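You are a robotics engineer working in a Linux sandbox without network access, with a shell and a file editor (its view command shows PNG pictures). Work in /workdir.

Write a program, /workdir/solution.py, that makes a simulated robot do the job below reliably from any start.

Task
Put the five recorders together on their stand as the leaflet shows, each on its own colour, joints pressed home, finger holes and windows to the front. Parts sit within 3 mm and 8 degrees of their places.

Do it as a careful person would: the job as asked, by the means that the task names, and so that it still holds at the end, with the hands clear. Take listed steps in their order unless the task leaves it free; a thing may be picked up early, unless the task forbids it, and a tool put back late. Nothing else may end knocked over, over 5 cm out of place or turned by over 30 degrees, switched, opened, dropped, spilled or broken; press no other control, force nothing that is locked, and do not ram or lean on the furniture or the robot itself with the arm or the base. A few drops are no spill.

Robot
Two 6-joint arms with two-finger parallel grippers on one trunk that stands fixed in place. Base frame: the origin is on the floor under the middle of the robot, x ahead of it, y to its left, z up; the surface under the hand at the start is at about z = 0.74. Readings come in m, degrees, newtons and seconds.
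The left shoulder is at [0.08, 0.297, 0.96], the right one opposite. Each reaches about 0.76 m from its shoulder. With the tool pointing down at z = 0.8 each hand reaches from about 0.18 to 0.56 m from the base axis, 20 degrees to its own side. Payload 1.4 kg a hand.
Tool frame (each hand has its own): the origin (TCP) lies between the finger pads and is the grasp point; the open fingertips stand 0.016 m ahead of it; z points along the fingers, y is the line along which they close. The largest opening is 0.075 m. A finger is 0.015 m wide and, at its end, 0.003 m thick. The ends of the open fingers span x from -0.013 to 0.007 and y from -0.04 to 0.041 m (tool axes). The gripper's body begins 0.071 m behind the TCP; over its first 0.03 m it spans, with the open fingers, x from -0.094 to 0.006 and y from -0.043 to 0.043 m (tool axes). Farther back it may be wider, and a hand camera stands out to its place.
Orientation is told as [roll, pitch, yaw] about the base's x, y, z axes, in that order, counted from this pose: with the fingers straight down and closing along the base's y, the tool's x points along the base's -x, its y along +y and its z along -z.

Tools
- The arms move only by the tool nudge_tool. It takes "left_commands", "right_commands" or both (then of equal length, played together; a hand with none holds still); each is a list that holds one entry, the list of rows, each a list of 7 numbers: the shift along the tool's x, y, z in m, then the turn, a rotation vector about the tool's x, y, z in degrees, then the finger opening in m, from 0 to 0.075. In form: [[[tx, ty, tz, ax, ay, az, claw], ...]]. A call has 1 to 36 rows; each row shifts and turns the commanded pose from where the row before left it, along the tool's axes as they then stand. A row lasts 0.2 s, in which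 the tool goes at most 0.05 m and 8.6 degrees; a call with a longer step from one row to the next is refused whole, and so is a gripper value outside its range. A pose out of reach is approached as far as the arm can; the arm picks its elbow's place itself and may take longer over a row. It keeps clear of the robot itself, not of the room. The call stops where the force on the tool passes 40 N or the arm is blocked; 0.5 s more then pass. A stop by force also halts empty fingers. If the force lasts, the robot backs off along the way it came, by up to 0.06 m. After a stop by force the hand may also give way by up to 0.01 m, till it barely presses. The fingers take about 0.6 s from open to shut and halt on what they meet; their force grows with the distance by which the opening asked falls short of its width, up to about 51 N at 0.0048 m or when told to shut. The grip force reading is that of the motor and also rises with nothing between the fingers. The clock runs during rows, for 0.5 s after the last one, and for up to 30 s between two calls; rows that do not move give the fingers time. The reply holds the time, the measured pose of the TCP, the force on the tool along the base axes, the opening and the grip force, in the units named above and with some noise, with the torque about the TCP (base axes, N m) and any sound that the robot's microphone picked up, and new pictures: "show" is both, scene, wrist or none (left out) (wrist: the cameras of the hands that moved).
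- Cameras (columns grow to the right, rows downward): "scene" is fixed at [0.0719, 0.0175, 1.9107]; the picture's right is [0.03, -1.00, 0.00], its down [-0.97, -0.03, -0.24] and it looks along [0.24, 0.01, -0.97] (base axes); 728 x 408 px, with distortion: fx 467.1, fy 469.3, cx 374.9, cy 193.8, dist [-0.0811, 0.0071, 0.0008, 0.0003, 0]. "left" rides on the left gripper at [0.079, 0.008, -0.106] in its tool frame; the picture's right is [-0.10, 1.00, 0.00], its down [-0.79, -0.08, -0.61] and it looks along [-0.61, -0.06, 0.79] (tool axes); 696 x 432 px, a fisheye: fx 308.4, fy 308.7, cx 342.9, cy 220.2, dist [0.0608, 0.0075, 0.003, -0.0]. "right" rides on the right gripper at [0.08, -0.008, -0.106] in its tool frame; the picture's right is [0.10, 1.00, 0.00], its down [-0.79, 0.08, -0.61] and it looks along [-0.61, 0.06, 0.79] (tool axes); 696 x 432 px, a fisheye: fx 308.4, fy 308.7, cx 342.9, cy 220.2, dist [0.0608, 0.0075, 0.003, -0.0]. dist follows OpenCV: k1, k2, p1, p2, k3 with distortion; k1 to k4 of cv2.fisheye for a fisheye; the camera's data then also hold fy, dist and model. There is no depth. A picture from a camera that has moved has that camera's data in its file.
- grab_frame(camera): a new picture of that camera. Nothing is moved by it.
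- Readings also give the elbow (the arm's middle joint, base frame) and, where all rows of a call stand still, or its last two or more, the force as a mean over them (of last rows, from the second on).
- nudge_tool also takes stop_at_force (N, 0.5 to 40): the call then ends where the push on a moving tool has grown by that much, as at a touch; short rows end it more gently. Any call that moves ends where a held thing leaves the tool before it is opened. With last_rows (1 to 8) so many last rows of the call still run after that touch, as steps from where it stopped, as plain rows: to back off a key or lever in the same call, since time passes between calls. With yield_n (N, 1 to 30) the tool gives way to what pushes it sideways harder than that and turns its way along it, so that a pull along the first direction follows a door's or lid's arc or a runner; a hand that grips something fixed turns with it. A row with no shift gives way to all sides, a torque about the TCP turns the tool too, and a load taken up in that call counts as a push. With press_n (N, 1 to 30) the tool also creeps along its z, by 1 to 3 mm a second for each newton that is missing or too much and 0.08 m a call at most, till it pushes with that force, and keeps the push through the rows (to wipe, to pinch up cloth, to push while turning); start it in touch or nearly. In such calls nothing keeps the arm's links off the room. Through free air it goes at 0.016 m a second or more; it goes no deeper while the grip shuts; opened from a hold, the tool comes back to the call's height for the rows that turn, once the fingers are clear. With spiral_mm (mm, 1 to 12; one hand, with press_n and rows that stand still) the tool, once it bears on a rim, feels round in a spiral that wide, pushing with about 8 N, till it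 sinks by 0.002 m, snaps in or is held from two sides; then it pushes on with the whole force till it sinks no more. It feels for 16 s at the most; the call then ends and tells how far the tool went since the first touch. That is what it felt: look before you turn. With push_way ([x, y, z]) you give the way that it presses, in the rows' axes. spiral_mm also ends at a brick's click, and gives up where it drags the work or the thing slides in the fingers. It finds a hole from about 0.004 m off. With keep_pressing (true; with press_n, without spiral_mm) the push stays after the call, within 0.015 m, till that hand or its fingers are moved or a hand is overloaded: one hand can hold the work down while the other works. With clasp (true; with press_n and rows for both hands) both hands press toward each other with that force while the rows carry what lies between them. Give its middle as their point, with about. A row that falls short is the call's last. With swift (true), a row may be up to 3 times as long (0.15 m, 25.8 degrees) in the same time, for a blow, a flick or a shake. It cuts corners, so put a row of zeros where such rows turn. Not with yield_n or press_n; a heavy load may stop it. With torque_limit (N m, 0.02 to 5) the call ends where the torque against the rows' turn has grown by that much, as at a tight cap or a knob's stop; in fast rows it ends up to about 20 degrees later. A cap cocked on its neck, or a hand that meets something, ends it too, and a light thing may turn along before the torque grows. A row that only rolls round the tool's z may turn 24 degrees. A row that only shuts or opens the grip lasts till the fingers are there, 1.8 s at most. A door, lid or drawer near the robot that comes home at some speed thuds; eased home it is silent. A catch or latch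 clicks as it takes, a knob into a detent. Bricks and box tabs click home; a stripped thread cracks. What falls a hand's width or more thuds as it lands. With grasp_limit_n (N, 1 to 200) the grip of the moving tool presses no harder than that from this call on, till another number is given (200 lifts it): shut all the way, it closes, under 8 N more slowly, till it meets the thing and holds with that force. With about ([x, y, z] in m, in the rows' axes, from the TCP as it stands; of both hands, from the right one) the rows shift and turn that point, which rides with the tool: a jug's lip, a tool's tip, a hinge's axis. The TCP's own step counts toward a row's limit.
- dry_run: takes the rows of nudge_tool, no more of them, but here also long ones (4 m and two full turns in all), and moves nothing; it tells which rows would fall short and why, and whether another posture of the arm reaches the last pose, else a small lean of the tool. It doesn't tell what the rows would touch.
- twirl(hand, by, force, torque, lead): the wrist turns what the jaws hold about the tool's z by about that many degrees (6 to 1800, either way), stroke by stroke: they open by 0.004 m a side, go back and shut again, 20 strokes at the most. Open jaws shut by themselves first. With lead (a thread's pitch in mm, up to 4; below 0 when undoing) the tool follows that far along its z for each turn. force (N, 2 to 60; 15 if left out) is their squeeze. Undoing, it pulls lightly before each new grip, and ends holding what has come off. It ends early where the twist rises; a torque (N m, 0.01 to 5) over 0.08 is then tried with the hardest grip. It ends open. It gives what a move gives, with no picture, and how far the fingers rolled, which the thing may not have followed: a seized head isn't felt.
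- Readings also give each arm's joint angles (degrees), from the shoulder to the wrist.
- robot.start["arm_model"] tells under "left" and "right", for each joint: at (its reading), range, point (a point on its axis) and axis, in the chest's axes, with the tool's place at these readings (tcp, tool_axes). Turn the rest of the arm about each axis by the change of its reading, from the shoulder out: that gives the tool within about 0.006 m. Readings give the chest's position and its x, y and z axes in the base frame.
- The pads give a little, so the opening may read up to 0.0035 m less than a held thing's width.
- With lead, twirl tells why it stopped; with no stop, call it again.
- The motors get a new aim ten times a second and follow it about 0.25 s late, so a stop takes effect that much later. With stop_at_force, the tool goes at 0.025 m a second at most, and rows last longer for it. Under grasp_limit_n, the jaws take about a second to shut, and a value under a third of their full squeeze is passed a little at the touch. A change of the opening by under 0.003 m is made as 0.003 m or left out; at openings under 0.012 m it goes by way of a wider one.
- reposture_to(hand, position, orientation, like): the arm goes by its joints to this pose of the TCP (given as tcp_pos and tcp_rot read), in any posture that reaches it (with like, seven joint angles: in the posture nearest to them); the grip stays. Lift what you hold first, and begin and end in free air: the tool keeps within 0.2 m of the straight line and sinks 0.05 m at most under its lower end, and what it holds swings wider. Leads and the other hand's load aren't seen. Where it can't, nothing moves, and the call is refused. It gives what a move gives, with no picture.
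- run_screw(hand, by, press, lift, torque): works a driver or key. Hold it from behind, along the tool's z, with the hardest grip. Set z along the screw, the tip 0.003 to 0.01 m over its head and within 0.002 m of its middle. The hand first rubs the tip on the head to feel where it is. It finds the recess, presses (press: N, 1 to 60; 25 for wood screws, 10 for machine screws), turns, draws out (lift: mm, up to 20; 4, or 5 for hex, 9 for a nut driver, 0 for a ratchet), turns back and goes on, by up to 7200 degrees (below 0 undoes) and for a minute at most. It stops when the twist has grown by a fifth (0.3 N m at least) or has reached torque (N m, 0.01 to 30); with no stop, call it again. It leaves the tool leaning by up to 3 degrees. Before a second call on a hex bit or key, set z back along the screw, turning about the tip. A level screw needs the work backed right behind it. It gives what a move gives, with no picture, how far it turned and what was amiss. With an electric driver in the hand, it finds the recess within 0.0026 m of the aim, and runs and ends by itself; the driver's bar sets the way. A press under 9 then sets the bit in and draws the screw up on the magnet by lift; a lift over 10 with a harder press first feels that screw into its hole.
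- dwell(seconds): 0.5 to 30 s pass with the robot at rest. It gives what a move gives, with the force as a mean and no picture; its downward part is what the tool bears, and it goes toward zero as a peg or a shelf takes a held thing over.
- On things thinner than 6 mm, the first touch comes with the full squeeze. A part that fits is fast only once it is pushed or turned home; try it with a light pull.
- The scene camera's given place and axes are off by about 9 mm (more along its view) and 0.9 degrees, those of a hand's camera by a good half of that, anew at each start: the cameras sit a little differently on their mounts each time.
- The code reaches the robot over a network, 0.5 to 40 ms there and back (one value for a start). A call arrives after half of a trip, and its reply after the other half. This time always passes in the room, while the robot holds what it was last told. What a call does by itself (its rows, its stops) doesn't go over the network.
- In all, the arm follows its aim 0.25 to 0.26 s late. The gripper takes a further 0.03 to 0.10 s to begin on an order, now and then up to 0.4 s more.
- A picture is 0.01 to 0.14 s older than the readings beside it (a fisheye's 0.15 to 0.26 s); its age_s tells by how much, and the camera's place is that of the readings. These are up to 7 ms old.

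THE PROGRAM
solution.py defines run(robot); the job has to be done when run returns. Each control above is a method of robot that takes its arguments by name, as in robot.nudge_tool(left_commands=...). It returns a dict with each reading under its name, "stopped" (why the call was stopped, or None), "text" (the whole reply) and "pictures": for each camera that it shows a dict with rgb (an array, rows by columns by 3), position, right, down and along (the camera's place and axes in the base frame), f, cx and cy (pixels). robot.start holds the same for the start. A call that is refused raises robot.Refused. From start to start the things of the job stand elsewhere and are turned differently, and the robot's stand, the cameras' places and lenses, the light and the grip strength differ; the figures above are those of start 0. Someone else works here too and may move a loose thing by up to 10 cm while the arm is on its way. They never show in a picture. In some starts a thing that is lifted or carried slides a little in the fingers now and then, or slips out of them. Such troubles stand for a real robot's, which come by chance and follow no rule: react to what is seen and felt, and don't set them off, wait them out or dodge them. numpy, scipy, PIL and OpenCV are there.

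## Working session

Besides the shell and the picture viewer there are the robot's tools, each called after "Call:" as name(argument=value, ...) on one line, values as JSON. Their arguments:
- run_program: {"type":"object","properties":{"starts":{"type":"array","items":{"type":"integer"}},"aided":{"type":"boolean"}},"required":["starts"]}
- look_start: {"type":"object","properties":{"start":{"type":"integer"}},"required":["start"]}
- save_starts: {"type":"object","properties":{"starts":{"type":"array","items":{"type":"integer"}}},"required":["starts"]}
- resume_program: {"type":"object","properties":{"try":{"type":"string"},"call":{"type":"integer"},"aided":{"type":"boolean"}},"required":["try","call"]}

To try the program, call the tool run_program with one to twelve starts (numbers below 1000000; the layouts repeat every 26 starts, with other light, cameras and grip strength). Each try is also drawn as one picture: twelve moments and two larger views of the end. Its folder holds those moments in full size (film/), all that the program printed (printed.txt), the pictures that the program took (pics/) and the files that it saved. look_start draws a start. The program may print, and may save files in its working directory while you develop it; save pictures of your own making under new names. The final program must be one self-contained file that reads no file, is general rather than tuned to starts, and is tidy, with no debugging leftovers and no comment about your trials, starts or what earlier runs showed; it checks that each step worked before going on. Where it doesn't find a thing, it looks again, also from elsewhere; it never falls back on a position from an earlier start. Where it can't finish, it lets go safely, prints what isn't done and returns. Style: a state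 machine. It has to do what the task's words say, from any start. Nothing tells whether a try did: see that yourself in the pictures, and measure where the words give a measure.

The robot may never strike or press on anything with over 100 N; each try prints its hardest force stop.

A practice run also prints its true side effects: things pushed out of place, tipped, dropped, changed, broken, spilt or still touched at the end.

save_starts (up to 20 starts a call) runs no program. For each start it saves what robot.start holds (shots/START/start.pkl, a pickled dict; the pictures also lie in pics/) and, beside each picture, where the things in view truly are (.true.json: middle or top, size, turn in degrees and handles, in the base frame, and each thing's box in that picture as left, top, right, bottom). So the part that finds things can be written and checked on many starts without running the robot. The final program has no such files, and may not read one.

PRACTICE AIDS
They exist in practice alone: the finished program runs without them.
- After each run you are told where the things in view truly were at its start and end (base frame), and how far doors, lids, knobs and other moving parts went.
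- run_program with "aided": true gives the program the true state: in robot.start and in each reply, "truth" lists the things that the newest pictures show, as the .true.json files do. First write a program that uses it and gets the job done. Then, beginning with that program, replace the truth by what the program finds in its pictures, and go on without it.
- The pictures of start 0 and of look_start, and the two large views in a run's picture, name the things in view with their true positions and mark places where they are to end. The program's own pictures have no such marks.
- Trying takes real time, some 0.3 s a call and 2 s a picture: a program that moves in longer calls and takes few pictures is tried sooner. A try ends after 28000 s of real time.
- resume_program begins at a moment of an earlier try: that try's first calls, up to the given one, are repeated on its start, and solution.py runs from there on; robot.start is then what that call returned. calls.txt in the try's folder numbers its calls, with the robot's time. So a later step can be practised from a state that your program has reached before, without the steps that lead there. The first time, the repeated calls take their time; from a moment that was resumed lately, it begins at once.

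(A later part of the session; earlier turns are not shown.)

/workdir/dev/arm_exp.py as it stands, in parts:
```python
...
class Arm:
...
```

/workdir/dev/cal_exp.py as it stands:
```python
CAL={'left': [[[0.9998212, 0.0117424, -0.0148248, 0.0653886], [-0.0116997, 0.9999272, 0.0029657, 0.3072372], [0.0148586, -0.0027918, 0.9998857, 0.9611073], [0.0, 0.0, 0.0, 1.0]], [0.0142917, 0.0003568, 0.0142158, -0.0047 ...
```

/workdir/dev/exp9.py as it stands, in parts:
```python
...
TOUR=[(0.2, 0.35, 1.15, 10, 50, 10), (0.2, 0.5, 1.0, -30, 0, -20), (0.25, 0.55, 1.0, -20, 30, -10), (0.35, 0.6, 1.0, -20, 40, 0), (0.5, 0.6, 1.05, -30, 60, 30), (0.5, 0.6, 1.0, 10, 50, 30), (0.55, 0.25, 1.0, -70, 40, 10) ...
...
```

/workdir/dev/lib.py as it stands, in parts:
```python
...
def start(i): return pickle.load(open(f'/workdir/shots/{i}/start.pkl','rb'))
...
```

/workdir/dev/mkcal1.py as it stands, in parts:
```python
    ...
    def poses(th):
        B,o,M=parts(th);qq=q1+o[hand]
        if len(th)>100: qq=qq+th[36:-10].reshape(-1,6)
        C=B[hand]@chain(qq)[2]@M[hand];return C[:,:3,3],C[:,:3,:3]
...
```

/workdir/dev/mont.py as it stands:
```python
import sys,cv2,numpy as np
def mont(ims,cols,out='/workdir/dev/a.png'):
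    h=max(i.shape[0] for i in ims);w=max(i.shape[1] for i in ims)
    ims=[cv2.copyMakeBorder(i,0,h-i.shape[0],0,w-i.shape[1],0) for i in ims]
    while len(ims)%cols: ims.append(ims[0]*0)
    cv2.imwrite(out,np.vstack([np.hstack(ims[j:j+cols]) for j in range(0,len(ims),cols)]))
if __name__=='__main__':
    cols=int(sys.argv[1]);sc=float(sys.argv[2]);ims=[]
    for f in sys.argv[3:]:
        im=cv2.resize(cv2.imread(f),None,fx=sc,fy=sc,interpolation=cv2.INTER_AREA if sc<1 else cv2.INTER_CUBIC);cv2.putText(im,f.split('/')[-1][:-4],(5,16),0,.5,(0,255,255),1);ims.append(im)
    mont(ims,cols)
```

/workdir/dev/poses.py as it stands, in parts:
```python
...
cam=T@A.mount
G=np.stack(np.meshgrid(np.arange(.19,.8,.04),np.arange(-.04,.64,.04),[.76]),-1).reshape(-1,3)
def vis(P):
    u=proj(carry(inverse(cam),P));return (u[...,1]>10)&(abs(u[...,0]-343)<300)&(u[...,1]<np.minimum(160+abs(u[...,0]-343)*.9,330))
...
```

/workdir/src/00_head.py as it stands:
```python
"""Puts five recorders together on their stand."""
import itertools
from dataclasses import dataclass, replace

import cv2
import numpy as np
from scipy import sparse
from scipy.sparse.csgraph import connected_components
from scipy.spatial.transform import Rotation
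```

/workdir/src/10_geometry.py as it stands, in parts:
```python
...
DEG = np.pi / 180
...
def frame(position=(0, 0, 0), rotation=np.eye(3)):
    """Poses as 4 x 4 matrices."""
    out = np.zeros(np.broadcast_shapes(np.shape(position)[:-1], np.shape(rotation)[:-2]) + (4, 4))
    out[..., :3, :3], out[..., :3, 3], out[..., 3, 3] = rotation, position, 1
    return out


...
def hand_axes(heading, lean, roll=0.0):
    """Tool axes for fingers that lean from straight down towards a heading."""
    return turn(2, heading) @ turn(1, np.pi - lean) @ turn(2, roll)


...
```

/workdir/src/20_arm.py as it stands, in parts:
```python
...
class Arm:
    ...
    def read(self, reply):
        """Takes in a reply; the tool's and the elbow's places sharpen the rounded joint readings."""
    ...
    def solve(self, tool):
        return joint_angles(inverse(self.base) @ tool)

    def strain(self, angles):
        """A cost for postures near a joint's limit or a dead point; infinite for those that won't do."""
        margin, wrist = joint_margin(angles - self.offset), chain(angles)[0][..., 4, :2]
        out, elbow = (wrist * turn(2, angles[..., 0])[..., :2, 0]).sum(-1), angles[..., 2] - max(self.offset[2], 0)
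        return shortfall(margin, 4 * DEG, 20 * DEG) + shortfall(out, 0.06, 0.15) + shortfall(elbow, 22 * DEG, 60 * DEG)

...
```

```bash
cd /workdir; cat dev/arm_exp.py dev/exp7.py dev/exp9.py dev/lib.py dev/vis.py dev/t_find.py dev/simscene.py dev/poses.py
```

```text
import pickle,time
np.set_printoptions(suppress=True,linewidth=220,precision=1)
FLEX=np.array([.035,.035,.035,.3,.35,.3])*DEG;PLAY=np.array([.15,.05,.05,.08,.12,.14])*DEG
class Arm:
    def __init__(s,robot,side,aim=None,grip=.075):
        s.robot=robot;s.side=side;c=CAL[side];s.base,s.offset,s.mount=map(np.array,c);s.grip=grip;s.bias=np.zeros(6)
        s.aim=s.canon(robot.start['arm_model'][side]['at']) if aim is None else aim;s.read(robot.start)
    def canon(s,r):
        q=np.array(r)[[0,1,3,4,5,6]]*DEG;q[4]-=np.pi/2
        return q*([-1,1,1,1,-1,-1] if s.side=='left' else 1)
    def read(s,rep):
        side=s.side;q=s.canon(rep[side+'_joint angles']);O,A,T=chain(q);p=T[:3,3];b=np.array([.06,.3 if side=='left' else -.3,.96])
        M=np.vstack([np.cross(A,p-O).T,np.cross(A,O[2]-O).T*[1,1,0,0,0,0],np.eye(6)*.2])
        q=q+np.linalg.lstsq(M,np.r_[rep[side+'_tcp_pos']-b-p,rep[side+'_elbow']-b-O[2],np.zeros(6)],rcond=None)[0]
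        s.q=q;s.rep=rep;s.F=np.array(rep[side+'_force']);s.w=rep[side+'_grip_width'];s.g=weight_torque(q)
        tm=STIFFNESS*(s.aim-q)-s.g;s.th=q+s.offset-FLEX*tm-PLAY*np.tanh(tm/.1);s.T=s.fk(s.th)
    def fk(s,th): return s.base@chain(th)[2]
    def ik(s,T):
        th=joint_angles(inverse(s.base)@T);assert np.all(joint_margin(th)>0),np.degrees(th);return th
    def fric(s,th):
        g=np.abs(weight_torque(th));return (np.array([.45,.65,1.05,1.05,.9,.9])+g*[0,.1,0,.2,0,0])*DEG
    def aim_for(s,th,lead):
        tm=STIFFNESS*lead-weight_torque(th);return th-s.offset+FLEX*tm+PLAY*np.tanh(tm/.1)+lead
    def jac(s,p,th=None):
        O,A,_=chain(s.th if th is None else th);A=A@s.base[:3,:3].T;return np.vstack([np.cross(A,p-carry(s.base,O)).T,A.T])
    def send(s,aims,grip=None,**kw):
        if grip is not None: s.grip=grip
        qq=[s.aim]
        for q in aims:
            d=untwist(inverse(chain(qq[-1])[2])@chain(q)[2]);n=int(max(np.linalg.norm(d[:3])/.045,np.linalg.norm(d[3:])/.14))+1;qq+=list(np.linspace(qq[-1],q,n+1)[1:])
        T=chain(np.array(qq))[2];d=untwist(inverse(T[:-1])@T[1:]);d[:,3:]/=DEG;rows=np.c_[d,np.full(len(d),s.grip)].tolist()
        rep=s.robot.nudge_tool(**{s.side+'_commands':[rows]},**kw);s.aim=qq[-1];s.read(rep);N[0]+=1
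        if rep['stopped']: print('STOPPED',rep['stopped']);s.aim=s.q.copy()
        STATE[N[0]]={a.side:(a.aim,a.grip) for a in ARMS}
        if rep['pictures']: LOG.append(dict(side=s.side,rgb=rep['pictures'][s.side]['rgb'],cam=s.T@s.mount,tools={a.side:(a.T,a.w) for a in ARMS},truth=rep.get('truth'),call=N[0]))
        return rep
    def leads(s,ths,force=None):
        out=[];th=s.th.copy();way=np.clip((s.aim-s.q-s.bias)/s.fric(th),-.7,.7)
        for x in ths:
            m=np.abs(x-th)>.06*DEG;way=np.where(m,np.sign(x-th),way);th=np.where(m,x,th);out.append(s.aim_for(th,s.bias+way*s.fric(th)))
        return out
    def go(s,T,**kw):
        th=s.ik(T);a=s.leads([th])[0];d=untwist(inverse(s.T)@T);n=int(1.7*max(np.linalg.norm(d[:3])/.045,np.linalg.norm(d[3:])/.14))+2
        t=.5-.5*np.cos(np.pi*np.arange(1,n+1)/n);th0=s.th;rep=s.send(list(s.aim+t[:,None]*(a-s.aim))+[a]*2,**kw)
        m=abs(s.th-th0)>2*DEG;s.bias=s.bias+.3*m*(s.aim-s.q-s.bias-np.sign(s.th-th0)*s.fric(th));return rep
    def line(s,T,step=.008,**kw):
        d=untwist(inverse(s.T)@T);n=int(max(np.linalg.norm(d[:3])/step,np.linalg.norm(d[3:])/.07))+1
        a=s.leads(s.ik(s.T@twist(np.arange(1,n+1)[:,None]/n*d)));return s.send(a+[a[-1]]*2,**kw)
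    def step(s,th): a=s.leads([th]);return s.send(a*3)
    def jaws(s,w,**kw): return s.send([s.aim]*2,grip=w,**kw)
    def shot(s): return s.send([s.aim],show='wrist')
    def landing(s,tip,z):
        p=carry(s.T,tip);J=s.jac(p)[:3];v=J[:,1]/J[2,1];return p+v*(z-p[2]),J-np.outer(v,J[2]),p[2]-z
    def trim(s,tip,goal,tol=.0005):
        more=0
        for k in range(6):
            p,J,h=s.landing(tip,goal[2]);e=(goal-p)[:2];pass
            if np.linalg.norm(e)<tol: break
            th=s.th.copy();th[3:5]+=np.linalg.solve(J[:2,3:5],e)
            h2=carry(s.fk(th),tip)[2]-goal[2]
            if not .002<h2<.012: th[1]+=(.006-h2)/s.jac(p)[2,1]
            th0=s.th;s.step(th+more);more=np.where(abs(s.th-th0)<.5*abs(th-th0),more+np.sign(th-th0)*.12*DEG,0)
        print('trim',k,e*1e3,end=' ')
    def push(s,T,F,rows=3):
        th=s.ik(T);lead=s.bias+s.jac(T[:3,3],th)[:3].T@F/STIFFNESS;a=s.aim_for(th,lead);return s.send(list(np.linspace(s.aim,a,rows+1)[1:])+[a])
    def thing(s,name):
        for t in s.rep['truth']:
            if t['name']==name.replace(' ',' recorder '): return np.array(t['centre']),t['yaw'],t['tilt']
    def say(s,tag,*names):
        print(N[0],tag,'tcp',s.T[:3,3]*1e3,'F',s.F,'w',s.w,*[(*(t[0]*1e3).round().astype(int).tolist(),int(t[1]),t[2]) for t in map(s.thing,names) if t],*[(k,v) for k,v in s.rep.items() if not k.startswith(('left_','right_','chest','truth','text','pict','clock','stopped')) and 'allow' not in k])
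ARMS=[];N=[0];LOG=[];STATE={}
def up(T,z): return frame(Z*z)@T
def tool(p,az,lean,roll=0): return frame(p,hand_axes(az*DEG,lean*DEG,roll*DEG))
def pick(A,name,dz,az,lean):
    for _ in range(2):
        T=tool(A.thing(name)[0]+dz*Z,az,lean);A.go(T@frame(-.06*Z),grip=.05);A.shot()
    T=tool(A.thing(name)[0]+dz*Z,az,lean);A.line(T);A.step(A.ik(T));A.jaws(0);A.shot();A.say('shut',name)
def run(robot):
    if RESUME:
        st=pickle.load(open(f'/workdir/runs/{RESUME[0]}/log.pkl','rb'))[1][RESUME[1]];N[0]=RESUME[1];ARMS[:]=[Arm(robot,k,*v) for k,v in st.items()]
    else: ARMS[:]=[Arm(robot,k) for k in('left','right')]
    t=time.time()
    try: work(robot,*ARMS)
    finally: pickle.dump((LOG,STATE),open('log.pkl','wb'));print('time',time.time()-t)
RESUME=None
def inhand(A,n,half):
    c=A.thing(n)[0];return carry(inverse(A.T),c-half*Z)
def j1down(A,d):
    th=A.th.copy();th[1]-=d/A.jac(A.T[:3,3])[2,1];A.step(th)
def work(robot,L,R):
    peg=np.array([.45,.124,.765])
    L.go(tool([.40,.27,.88],-70,55))
    n='cream foot';pick(R,n,.023,-40,35)
    R.line(up(R.T,.2),step=.03);R.go(tool([.3,-.13,1.],40,35));T=tool(peg+(.056+.052)*Z,40,35);R.go(up(T,.02));R.line(T);R.shot();R.say('over',n)
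    tip=inhand(R,n,.033);print(tip*1e3);R.trim(tip,peg+.042*Z);R.say('over',n);tip=(tip+inhand(R,n,.033))/2;R.trim(tip,peg+.042*Z);R.shot();L.shot();R.shot();R.say('over',n)
    h=R.landing(tip,.807)[2];j1down(R,h+.005);R.say('j1',n)
    for z in(.03,.015,.004,-.001):
        T=frame(peg+z*Z,T[:3,:3])@frame(-tip);R.line(T,step=.004);R.say('down',n)
    R.jaws(.045);R.say('open',n);R.line(up(R.T,.04));R.shot();R.say('up',n)
    R.go(tool([.3,-.15,.97],0,50))
    f=n;n='cream body';pick(R,n,.045,-10,45)
    R.line(up(R.T,.1));R.say('up',n);R.go(tool([.34,-.1,.99],0,45))
    T=tool(peg+(.066+.1245+.01)*Z,40,45);R.go(up(T,.02));R.line(T);L.shot();R.shot();R.say('over',n,f)
    tip=inhand(R,n,.0795);print(tip*1e3);goal=R.thing(f)[0]+.033*Z
    R.trim(tip,goal);R.say('over',n,f);tip=(tip+inhand(R,n,.0795))/2;R.trim(tip,goal);R.say('over',n,f)
    h=R.landing(tip,goal[2])[2];j1down(R,h+.004);R.say('j1',n,f)
    for F in(3,6,9,12,15,18,21,24):
        z=carry(R.T,tip)[2];T=frame([*goal[:2],z],T[:3,:3])@frame(-tip);rep=R.push(T,-F*Z);R.say('F%d'%F,n,f)
        if rep['stopped']: break
    L.shot();R.push(R.T,0*Z,8);R.say('F0',n,f)
    R.jaws(.045);R.say('open',n,f);R.line(R.T@frame(-.06*Z));R.shot();R.say('up',n,f)
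import pickle,time
TOUR=[(0.2, 0.35, 1.15, 10, 50, 10), (0.2, 0.5, 1.0, -30, 0, -20), (0.25, 0.55, 1.0, -20, 30, -10), (0.35, 0.6, 1.0, -20, 40, 0), (0.5, 0.6, 1.05, -30, 60, 30), (0.5, 0.6, 1.0, 10, 50, 30), (0.55, 0.25, 1.0, -70, 40, 10), (0.45, 0.15, 1.0, -70, 20, 20), (0.2, 0.15, 1.0, -20, 30, 30), (0.2, 0.1, 1.0, -10, 60, -30),(0.25, 0.15, 1.0, 30, 40, 0), (0.3, 0.15, 1.0, 20, 10, -30),(0.55, 0.15, 1.0, 20, 40, -20),(0.5, 0.35, 1.0, 60, 20, -20)]
def run(robot):
    rig=Rig(robot);views=[];t=time.time()
    for k in range(14):
        routes={}
        for arm in rig.arms:
            x,y,z,h,l,r=TOUR[k*arm.sign];arm.opening=AJAR
            routes[arm]=[arm.solve(frame((x,y*arm.sign,z),hand_axes(h*DEG*arm.sign,l*DEG,r*DEG*arm.sign)))]
        try: rig.glide(routes)
        except Hitch as e: print(k,e)
        views+=rig.look(*rig.arms)
    pickle.dump(([(v.rgb,v.arm.side,list(v.states.values())) for v in views],robot.start),open('tour.pkl','wb'))
    print([np.degrees(a.extra_lead).round(1).tolist() for a in rig.arms],int(time.time()-t))
import glob,pickle,sys,time,os
for f in sorted(glob.glob('/workdir/src/[0-9]*.py')): exec(compile(open(f).read(),f,'exec'))
from mont import mont
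from lay import truth
np.set_printoptions(suppress=True,linewidth=220,precision=2)
def start(i): return pickle.load(open(f'/workdir/shots/{i}/start.pkl','rb'))
TOURS={int(d.split('start')[-1]):d for d in sorted(glob.glob('/workdir/runs/01[45]_start*'))}
def tour(i):
    V,st=pickle.load(open(TOURS[i]+'/tour.pkl','rb'));arms=[Arm(k,st) for k in('left','right')];views=[]
    for rgb,side,states in V:
        v=View.__new__(View);v.rgb=rgb;v.arm=arms[side=='right'];v.states=dict(zip(arms,states));v.place();views.append(v)
    return arms,views
def caltour(i):
    arms,views=tour(i);d=pickle.load(open(TOURS[i]+'/cal.pkl','rb'))
    for a,x in zip(arms,d[0]): a.__dict__.update(x)
    for v,p in zip(views,d[1]): v.place(p)
    return arms,views,d[2]
from lib import *
import dataclasses
SHAPES={(k,s):Shape(k,s) for k in KINDS for s in(False,True)}
def mkpart(n,pose=None):
    c,k=n.split()[0],n.split()[-1];return Part(c,k,SHAPES[k,c in SMALL],pose)
def true_part(t):
    p=mkpart(t['name']);a=t['yaw']*DEG
    R=turn(2,a-np.pi/2) if t['tilt']<20 else turn(2,a)@np.column_stack([np.cross(Z,-X),Z,-X])
    p.place=frame(t['centre'],R)@frame(-p.shape.length/2*Z);return p
def overlay(v,parts,size=220,others=(),span=None,draw=True):
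    p=parts[0];pose=p.pose_in(v);c=carry(pose,p.shape.length/2*Z);span=span or p.shape.length*1.15+.02
    w=unit(c-v.eye);side=unit(np.cross(w,pose[:3,2]));up=np.cross(side,w);g=(np.arange(size)-(size-1)/2)*span/size;n=size*6//10;h=g[(size-n)//2:][:n]
    im=cv2.remap(v.rgb,v.pixels(c+h[None,:,None]*side-g[:,None,None]*up).astype(np.float32),None,cv2.INTER_CUBIC);im=(255*(im/255.)**.75).astype(np.uint8)[...,::-1].copy()
    for p in parts if draw else ():
        pose=p.pose_in(v);P,N,K=p.shape.outline(carry(inverse(pose),v.eye));P=carry(pose,P)
        if not len(P): continue
        ok=in_sight(v,P,[o for o in others if o is not p]);m=p.shape.marks
        if len(m):
            r=p.shape.radius_at(m[:,0]);M=carry(pose,np.c_[r*np.cos(m[:,1]),r*np.sin(m[:,1]),m[:,0]])
            if pose[:3,0]@w<0: P=np.vstack([P,M]);K=np.r_[K,[4]*len(M)];ok=np.r_[ok,[True]*len(M)]
        d=P-v.eye;d=d/(d@w)[:,None]*np.linalg.norm(c-v.eye)
        for q,k,o in zip(d,K,ok): cv2.circle(im,(int(((q@side-h[0])*size/span)*16),int(((-q@up-g[0])*size/span)*16)),8,[(0,255,255),(255,0,255),(255,255,0),(255,255,0),(0,255,0)][k] if o else (0,0,255),-1,cv2.LINE_AA,4)
    return im
def near_views(p,views,n=8):
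    c=p.point(.5);ok=[v for v in views if v.sees(np.array([p.point(.2),p.point(.8)])).all()];return sorted(ok,key=lambda v:np.linalg.norm(v.eye-c))[:n]
import lib
from vis import *
_t=Scene.try_out
def spy(s,p,g,v):
    for r in _t(s,p,g,v): D.append((str(p),0,*r));yield r
Scene.try_out=spy
for i in map(int,sys.argv[1:]):
    arms,views,P=caltour(i);ref=pickle.load(open(TOURS[i]+'/ref.pkl','rb'))['parts'];t=time.time();sc=Scene()
    for a in arms: balance_colours(a,views)
    for k in range(2):
        lib.DEBUG=D=[]
        votes=Votes(views);t1=time.time()-t;sc.find_leaflet(P);sc.find_stand(votes,views);sc.find([p for p in sc.parts.values() if p.kind!='seat'],votes,views)
        err=lambda n,pose:np.linalg.norm(carry(pose,[0*Z,.05*Z])-carry(ref[n],[0*Z,.05*Z]),axis=1).max()
        good=[d[2] for d in D if err(d[0],d[3])<.002];bad=sorted([(round(d[2],2),d[0],round(err(d[0],d[3])*1e3)) for d in D if err(d[0],d[3])>=.002])[-2:]
        print(i,k,'wrong',[str(p) for p in sc.parts.values() if p.place is None or err(str(p),p.place)>.002],len(D),'good %.2f'%min(good),*[f'{a} {b} {c}mm' for a,b,c in bad],'t %.1f %.1f'%(t1,time.time()-t))
        M=sc.slope();P=carry(M,P);ref={n:M@p for n,p in ref.items()}
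        for a in arms: a.base=M@a.base
        for v in views: v.place(M@v.pose)
        W=M@(W if k else pickle.load(open(TOURS[i]+'/ref.pkl','rb'))['W'])
    print('   level',untwist(W)[3:5]/DEG,(carry(W,[.45,0,.74])[2]-.74)*1e3)
from vis import *
import json
def layout(i):
    """Scene from truth; stand and leaflet estimated from the scene picture's projection."""
    st=start(i);arms=[Arm(k,st) for k in('left','right')];sc=Scene();T=truth(i)
    for n,t in T.items():
        if n.split()[-1] in KINDS: p=true_part(t);sc.parts[p.colour,p.kind].place=p.place
    return st,arms,sc,T
if __name__=='__main__':
    for i in range(26):
        st,arms,sc,T=layout(i);print(i,len(sc.known),[k for k in T if k.split()[-1] not in KINDS],end='; ')
from lib import *
from sfm import proj
rng=np.random.default_rng(0);A=Arm('left',start(0));print(untwist(A.mount))
n=6000
C=np.c_[rng.integers(4,12,n)*.05,rng.integers(2,13,n)*.05,rng.integers(20,24,n)*.05,rng.integers(-9,7,n)*10,rng.integers(0,8,n)*10,rng.integers(-3,4,n)*10]
T=frame(C[:,:3],hand_axes(*(C[:,3:].T*DEG)));q=A.solve(T);ok=joint_margin(q)>8*DEG;C,T,q=C[ok],T[ok],q[ok];B=A.balls(q,AJAR)
ok=((B[...,2]-ARM_RADII)[:,:-6].min(1)>.965)&((B[...,1]-ARM_RADII).min(1)>.04)&((B[...,0]+ARM_RADII).max(1)<.6);C,T,q=C[ok],T[ok],q[ok];print(len(C))
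cam=T@A.mount
G=np.stack(np.meshgrid(np.arange(.19,.8,.04),np.arange(-.04,.64,.04),[.76]),-1).reshape(-1,3)
def vis(P):
    u=proj(carry(inverse(cam),P));return (u[...,1]>10)&(abs(u[...,0]-343)<300)&(u[...,1]<np.minimum(160+abs(u[...,0]-343)*.9,330))
V=vis(G);D=G-cam[:,None,:3,3];d=np.linalg.norm(D,axis=-1);u=D/d[...,None]
I=(np.eye(3)-u[...,None]*u[...,None,:])*(V/d**3)[...,None,None]
F=np.array([[.72,y,z] for y in(-.1,.03,.15) for z in(.8,.95)]+[[.45,y,.765] for y in(-.1,.15)]);leaf=vis(F).mean(1)
O,Ax,_=chain(q);P=cam[:,:3,3]-A.shoulder;J=np.concatenate([np.cross(Ax,P[:,None]-O)*3,Ax],-1).transpose(0,2,1)
R=cam[:,:3,:3];Zr=0*R;sk=np.cross(np.eye(3),P[:,None]).transpose(0,2,1);E=Zr+np.eye(3)
J=np.concatenate([J,np.block([[3*R,Zr],[Zr,R]]),np.block([[3*E,3*sk],[Zr,E]])],-1);H=J.transpose(0,2,1)@J*(.15+leaf)[:,None,None]
def score(sel):
    c=np.linalg.inv(I[sel].sum(0)+I+np.eye(3)*.5);h=np.linalg.slogdet(H[sel].sum(0)+H+1e-3*np.eye(18))[1]
    return np.log(np.sqrt((np.trace(c,axis1=2,axis2=3)**2).mean(1)))-h/18
sel=[]
for k in range(14): sel.append(score(sel).argmin())
for k in range(28): sel.pop(0);sel.append(score(sel).argmin())
dist=np.abs(q[sel][:,None]-q[sel]).max(-1);best=min((rng.permutation(14) for _ in range(1)),key=len)
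cost=lambda o:dist[o[:-1],o[1:]].sum()+np.abs(q[sel][o[0]]-A.aim).max()
for _ in range(20000):
    i,j=sorted(rng.integers(0,15,2));o=best.copy();o[i:j]=o[i:j][::-1]
    if cost(o)<cost(best)+.02: best=o
sel=np.array(sel)[best];print(np.c_[C[sel],np.degrees(q[sel]).round(),leaf[sel]]);print(V[sel].sum(0).reshape(17,-1).T);print([tuple(float(round(x,2)) if i<3 else int(x) for i,x in enumerate(c)) for c in C[sel]])
for a,b in zip(sel,sel[1:]):
    B=A.balls(np.linspace(q[a],q[b],20),AJAR);print(np.array([(B[...,2]-ARM_RADII)[:,:-6].min(),(B[...,1]-ARM_RADII).min(),(B[...,0]+ARM_RADII).max()]),end='')
print([ (start(i)['left_tcp_pos'],start(i)['right_tcp_pos']) for i in range(0,26,5)], min(start(i)['right_tcp_pos'][2] for i in range(26)),[start(i)['chest position'] for i in range(0,26,5)])
```

View /workdir/start0/pics/000_scene.png

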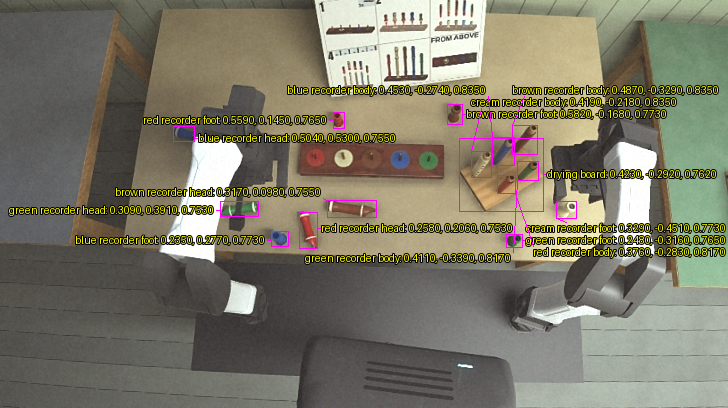

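View /workdir/dev/lay.png

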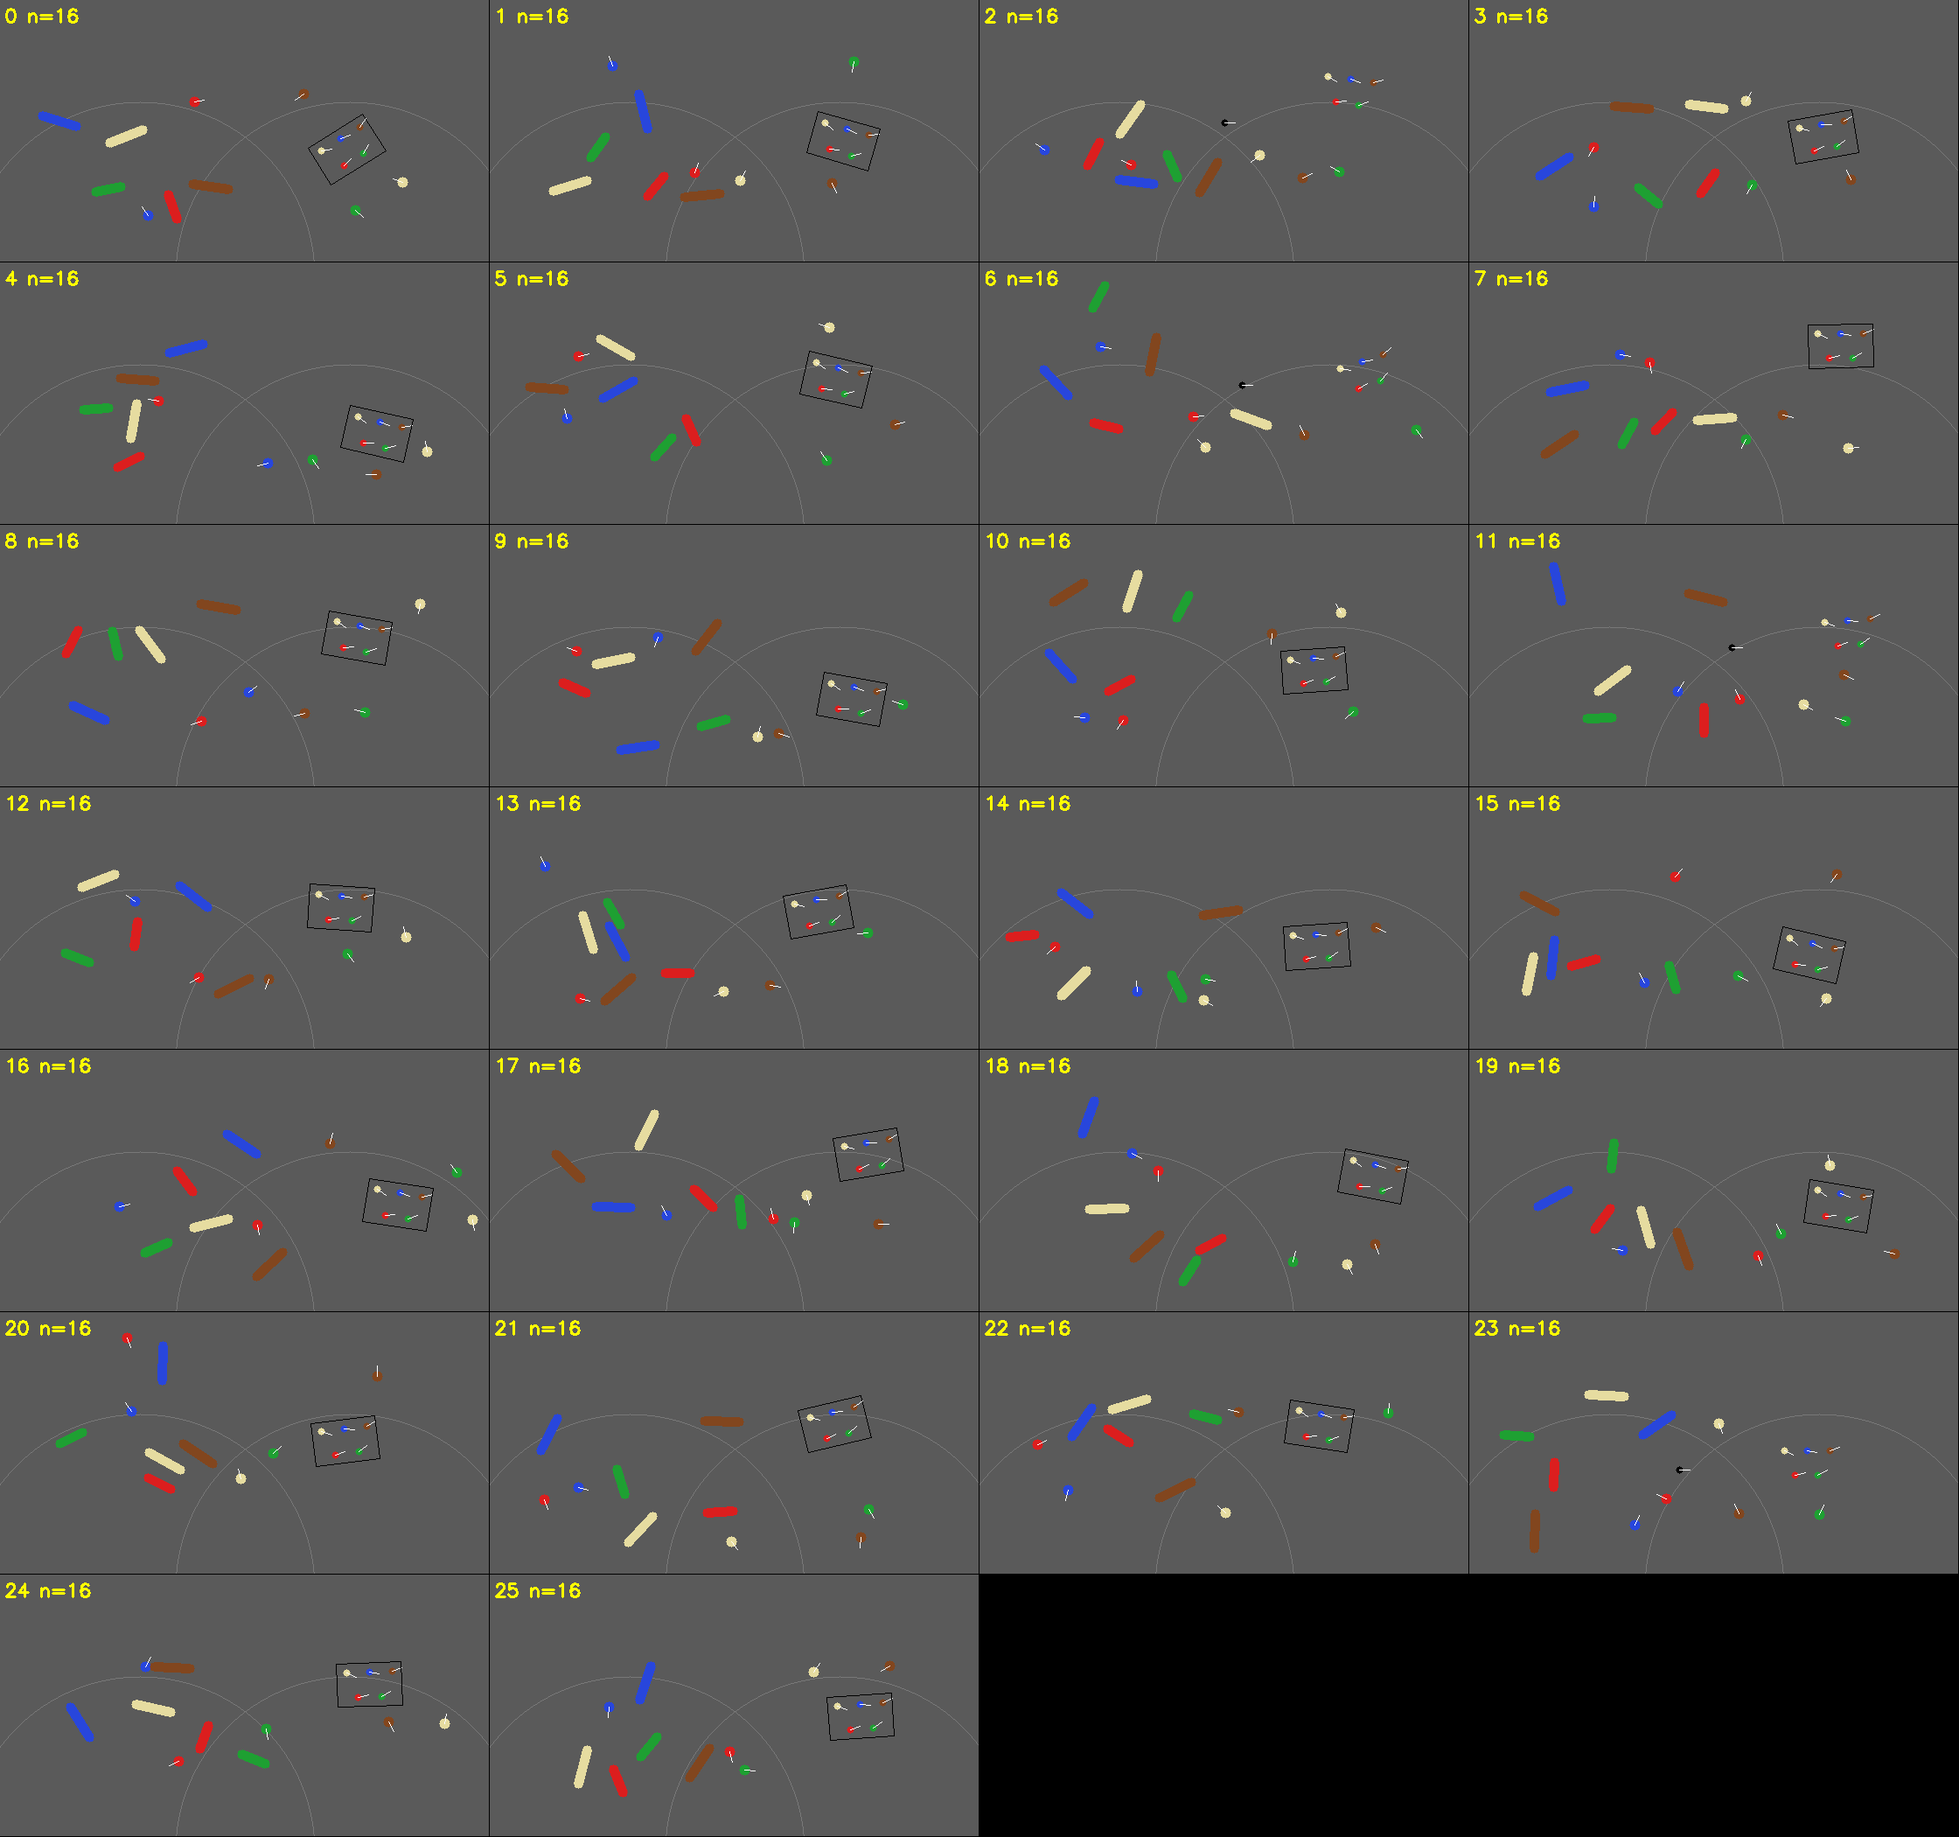

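```bash
cd /workdir/dev; cat > q1.py <<'E'
from lib import *
exec(open('exp9.py').read().split('def run')[0])
A=Arm('left',start(0))
for c in TOUR:
    q=A.solve(frame(c[:3],hand_axes(*np.multiply(c[3:],DEG))));print(c,np.degrees(q).round(),A.strain(q))
E
python q1.py
sed -i 's/ok=joint_margin(q)>8\*DEG/ok=(joint_margin(q)>10*DEG)\&(A.strain(q)<.5)/; s/^n=6000/n=12000/; s/np.arange(.19,.8,.04),np.arange(-.04/np.r_[.17,.18,.2:.8:.04],np.arange(-.04/; s/reshape(17,-1)/reshape(-1,17)/' poses.py
python - <<'E'
s=open('/workdir/dev/poses.py').read()
s=s.replace("V=vis(G);","V=vis(G)&((cam[:,None,0,3]-G[:,0])/(cam[:,None,2,3]-G[:,2])*.095+G[:,0]>.155);")
open('/workdir/dev/poses.py','w').write(s)
E
time python poses.py | cut -c1-700
```

```text
(0.2, 0.35, 1.15, 10, 50, 10) [ 30. -45.  99.  78.  15.  23.] inf
(0.2, 0.5, 1.0, -30, 0, -20) [ 46.  -1. 101.  80.   0.  56.] 0.5566347423378466
(0.25, 0.55, 1.0, -20, 30, -10) [61.  7. 93. 75. 30. 70.] 0.20053176088390404
(0.35, 0.6, 1.0, -20, 40, 0) [56. 24. 74. 71. 39. 72.] 0.02845230359896778
(0.5, 0.6, 1.05, -30, 60, 30) [47. 45. 38. 75. 58. 95.] 0.5455096848607958
(0.5, 0.6, 1.0, 10, 50, 30) [37. 23. 84. 26. 21. 48.] 0.0
(0.55, 0.25, 1.0, -70, 40, 10) [ 2. 42. 45. 78. 38. 77.] 0.560563323470874
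(0.45, 0.15, 1.0, -70, 20, 20) [-20.  24.  70.  72.  15.  68.] 0.07859380373252867
(0.2, 0.15, 1.0, -20, 30, 30) [-61. -28. 123.  61. -19.  -7.] 0.0
(0.2, 0.1, 1.0, -10, 60, -30) [-83. -34. 137.  49. -56. -88.] 0.0
(0.25, 0.15, 1.0, 30, 40, 0) [-56. -11. 113.  75. -40. -85.] 0.1991317057124468
(0.3, 0.15, 1.0, 20, 10, -30) [-28.  -2. 101.  74.  -7. -77.] 0.14060239967016439
(0.55, 0.15, 1.0, 20, 40, -20) [-21.  31.  66.  51. -25. -54.] 0.0
(0.5, 0.35, 1.0, 60, 20, -20) [  6.  32.  59.  78. -16. -73.] 0.36386230289189647
[ 0.08  0.01 -0.11 -0.49 -0.55  1.6 ]
3751
[[   0.5     0.15    1.05   20.     30.    -10.    -22.     34.     46.     77.    -20.    -48.      0.75]
 [   0.4     0.2     1.     50.     30.    -30.    -23.      7.     94.     70.    -29.   -101.      0.25]
 [   0.3     0.15    1.     30.     10.    -10.    -29.      1.     98.     76.     -9.    -68.      0.75]
 [   0.2     0.15    1.      0.     50.    -10.    -74.    -33.    130.     65.    -47.    -76.      0.88]
 [   0.45    0.15    1.     30.     50.      0.    -33.     12.     94.     45.    -43.    -52.      0.75]
 [   0.2     0.15    1.    -30.     40.     20.    -62.    -39.    132.     52.    -20.     -5.      1.  ]
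 [   0.2     0.25    1.    -50.     30.     20.    -13.    -45.    129.     71.     17.     53.      1.  ]
 [   0.25    0.5     1.      0.     10.    -30.     48.      4.     95.     74.      7.     18.      0.5 ]
 [   0.25    0.6     1.      0.     50.     20.     73.      0.    107.     53.     47.     84.      1.  ]
 [   0.25    0.6     1.    -10.     20.     30.     60.     10.     88.     74.     19.     98.      0.  ]
 [   0.55    0.55    1.05  -20.     50.     30.     34.     39.     45.     61.     39.     72.      1.  ]
 [   0.45    0.6     1.    -30.     50.      0.     49.     44.     46.     78.     49.     73.      1.  ]
 [   0.5     0.35    1.    -60.     50.     30.     19.     23.     80.     65.     49.    103.      1.  ]
 [   0.45    0.15    1.    -80.     20.     10.    -20.     28.     65.     77.     17.     69.      0.75]]
[[ 4 12 12 12 12 12 10 11  9  7  6  6  6  6  6  4  4  3]
 [ 5  4 12 12 12 12 11 12 10  8  6  6  6  6  6  4  4  3]
 [ 5  5  4 12 12 12 12 12 10  9  7  7  6  7  7  5  4  4]
 [ 5  5  5  4 12 13 12 10 10 10  9  7  7  6  7  6  4  4]
 [ 5  5  5  4  4 13 12 10 10 10 10  8  8  6  7  8  5  4]
 [ 5  5  5  4  4  3 13 10 10 10 10  8  8  7  7  8  7  5]
 [ 5  5  5  5  4  3  3 10 10 10 10 10  8  8  6  7  7  7]
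 [ 8  6  5  5  4  4  3  2 10 10 10 10  8  8  8  6  7  7]
 [ 9  9  6  6  5  4  3  3  3 10 10 10  9  8  7  5  5  7]
 [ 9  9  9  7  7  5  5  3  3  3 10 10  9  8  7  6  5  5]
 [ 9  9  9  9  8  6  4  3  3  3  3  9  9  8  7  7  5  5]
 [ 9  9  9 10 10  9  6  4  3  3  3  3  9  8  8  7  6  5]
 [ 9  9  9 10 10 10  8  7  4  3  3  3  3  8  8  7  7  5]
 [10  9 10 10 10  9  8  9  6  5  3  3  3  3  8  7  7  6]
 [11 11 10 10 10  9  8  9  8  6  5  4  3  3  3  7  7  7]
 [11 12 12 10 10  9  9  7  8  8  6  6  5  3  3  3  7  7]
 [11 12 12 12 11  9  9  8  7  8  6  6  6  4  4  4  3  7]]
[(0.5, 0.15, 1.05, 20, 30, -10), (0.4, 0.2, 1.0, 50, 30, -30), (0.3, 0.15, 1.0, 30, 10, -10), (0.2, 0.15, 1.0, 0, 50, -10), (0.45, 0.15, 1.0, 30, 50, 0), (0.2, 0.15, 1.0, -30, 40, 20), (0.2, 0.25, 1.0, -50, 30, 20), (0.25, 0.5, 1.0, 0, 10, -30), (0.25, 0.6, 1.0, 0, 50, 20), (0.25, 0.6, 1.0, -10, 20, 30), (0.55, 0.55, 1.05, -20, 50, 30), (0.45, 0.6, 1.0, -30, 50, 0), (0.5, 0.35, 1.0, -60, 50, 30), (0.45, 0.15, 1.0, -80, 20, 10)]
[0.98 0.05 0.55][0.98 0.05 0.43][0.98 0.06 0.39][0.98 0.04 0.48][0.98 0.05 0.48][0.98 0.08 0.25][0.98 0.18 0.35][0.97 0.27 0.34][0.98 0.27 0.32][0.98 0.27 0.57][0.99 0.27 0.57][0.98 0.26 0.52][0.98 0.08 0.53][([0.295, 0.262, 1.0105], [0.3035, -0.3852, 0.9773]), ([0.2992, 0.2996, 0.9795], [0.3034, -0.3833, 0.9755]), ([0.2724, 0.292, 0.9791], [0.3144, -0.3524, 0.9794]), ([0.2875, 0.2745, 1.0046], [0.3034, -0.3854, 0.9772]), ([0.2887, 0.176, 1.0117], [0.292, -0.4115, 0.9761]), ([0.3155, 0.2427, 0.9797], [0.2904, -0.4182, 1.0005])] 0.9746 [[0.0001, -0.0, 0.9602], [-0.0002, -0.0001, 0.9599], [-0.0001, 0.0001, 0.9598], [0.0001, 0.0001, 0.96], [-0.0001, 0.0001, 0.9601], [-0.0001, -0.0002, 0.9599]]
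real	0m12.581s
user	0m12.144s
sys	0m0.628s
```

```bash
cd /workdir; df -h . | tail -1; du -sh runs; ls runs/018_start0 runs/018_start0/pics | head -30 | tr '\n' ' '; head -c 900 runs/018_start0/calls.txt; echo; grep -c . runs/018_start0/calls.txt; ls runs/014_start1/pics | grep png | tr '\n' ' '; cat dev/mk.sh dev/mont.py
```

```text
/dev/vda        252G  2.6G   79G   4% /
1.1G	runs
runs/018_start0: calls.txt film film.png log.pkl pics printed.txt solution.py  runs/018_start0/pics: 000_left.json 000_left.png 000_right.json 000_right.png 000_scene.json 000_scene.png 003_left.json 003_left.png 005_left.json 005_left.png 050_left.json 050_left.png 066_left.json 066_left.png 093_left.json 093_left.png 098_left.json 098_left.png 103_left.json 103_left.png 1 5.2 s nudge_tool
2 5.9 s nudge_tool
3 7.8 s nudge_tool
4 8.6 s nudge_tool
5 10.9 s nudge_tool
6 12.0 s nudge_tool
7 14.0 s nudge_tool
8 15.3 s nudge_tool
9 16.5 s nudge_tool
10 17.6 s nudge_tool
11 18.9 s nudge_tool
12 20.6 s nudge_tool
13 21.7 s nudge_tool
14 22.8 s nudge_tool
15 23.9 s nudge_tool
16 25.1 s nudge_tool
17 26.2 s nudge_tool
18 27.3 s nudge_tool
19 28.5 s nudge_tool
20 29.6 s nudge_tool
21 30.7 s nudge_tool
22 31.9 s nudge_tool
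23 34.2 s nudge_tool
24 35.3 s nudge_tool
25 36.5 s nudge_tool
26 37.8 s nudge_tool
27 38.9 s nudge_tool
28 40.5 s nudge_tool
29 41.6 s nudge_tool
30 42.7 s nudge_tool
31 44.3 s nudge_tool
32 45.4 s nudge_tool
33 46.5 s nudge_tool
34 48.1 s nudge_tool
35 49.4 s nudge_tool
36 50.5 s nudge_tool
37 52.1 s nudge_tool
38 53.4 s nudge_tool
39 54.6 s nudge_tool
40 56.1 s nudge_tool
41 56.8 s nudge_tool
42 59.4 s nudge_tool
43 60.5 s nudge_tool
44 61.6 s 
88
000_left.png 000_right.png 000_scene.png 002_left.png 002_right.png 005_left.png 005_right.png 007_left.png 007_right.png 010_left.png 010_right.png 012_left.png 012_right.png 015_left.png 015_right.png 017_left.png 017_right.png 020_left.png 020_right.png 022_left.png 022_right.png 025_left.png 025_right.png 027_left.png 027_right.png 030_left.png 030_right.png 032_left.png 032_right.png 035_left.png 035_right.png cd /workdir/dev; cat ../src/00_head.py ../src/10_geometry.py cal_exp.py arm_exp.py $1 > ../solution.py
import sys,cv2,numpy as np
def mont(ims,cols,out='/workdir/dev/a.png'):
    h=max(i.shape[0] for i in ims);w=max(i.shape[1] for i in ims)
    ims=[cv2.copyMakeBorder(i,0,h-i.shape[0],0,w-i.shape[1],0) for i in ims]
    while len(ims)%cols: ims.append(ims[0]*0)
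    cv2.imwrite(out,np.vstack([np.hstack(ims[j:j+cols]) for j in range(0,len(ims),cols)]))
if __name__=='__main__':
    cols=int(sys.argv[1]);sc=float(sys.argv[2]);ims=[]
    for f in sys.argv[3:]:
        im=cv2.resize(cv2.imread(f),None,fx=sc,fy=sc,interpolation=cv2.INTER_AREA if sc<1 else cv2.INTER_CUBIC);cv2.putText(im,f.split('/')[-1][:-4],(5,16),0,.5,(0,255,255),1);ims.append(im)
    mont(ims,cols)
```

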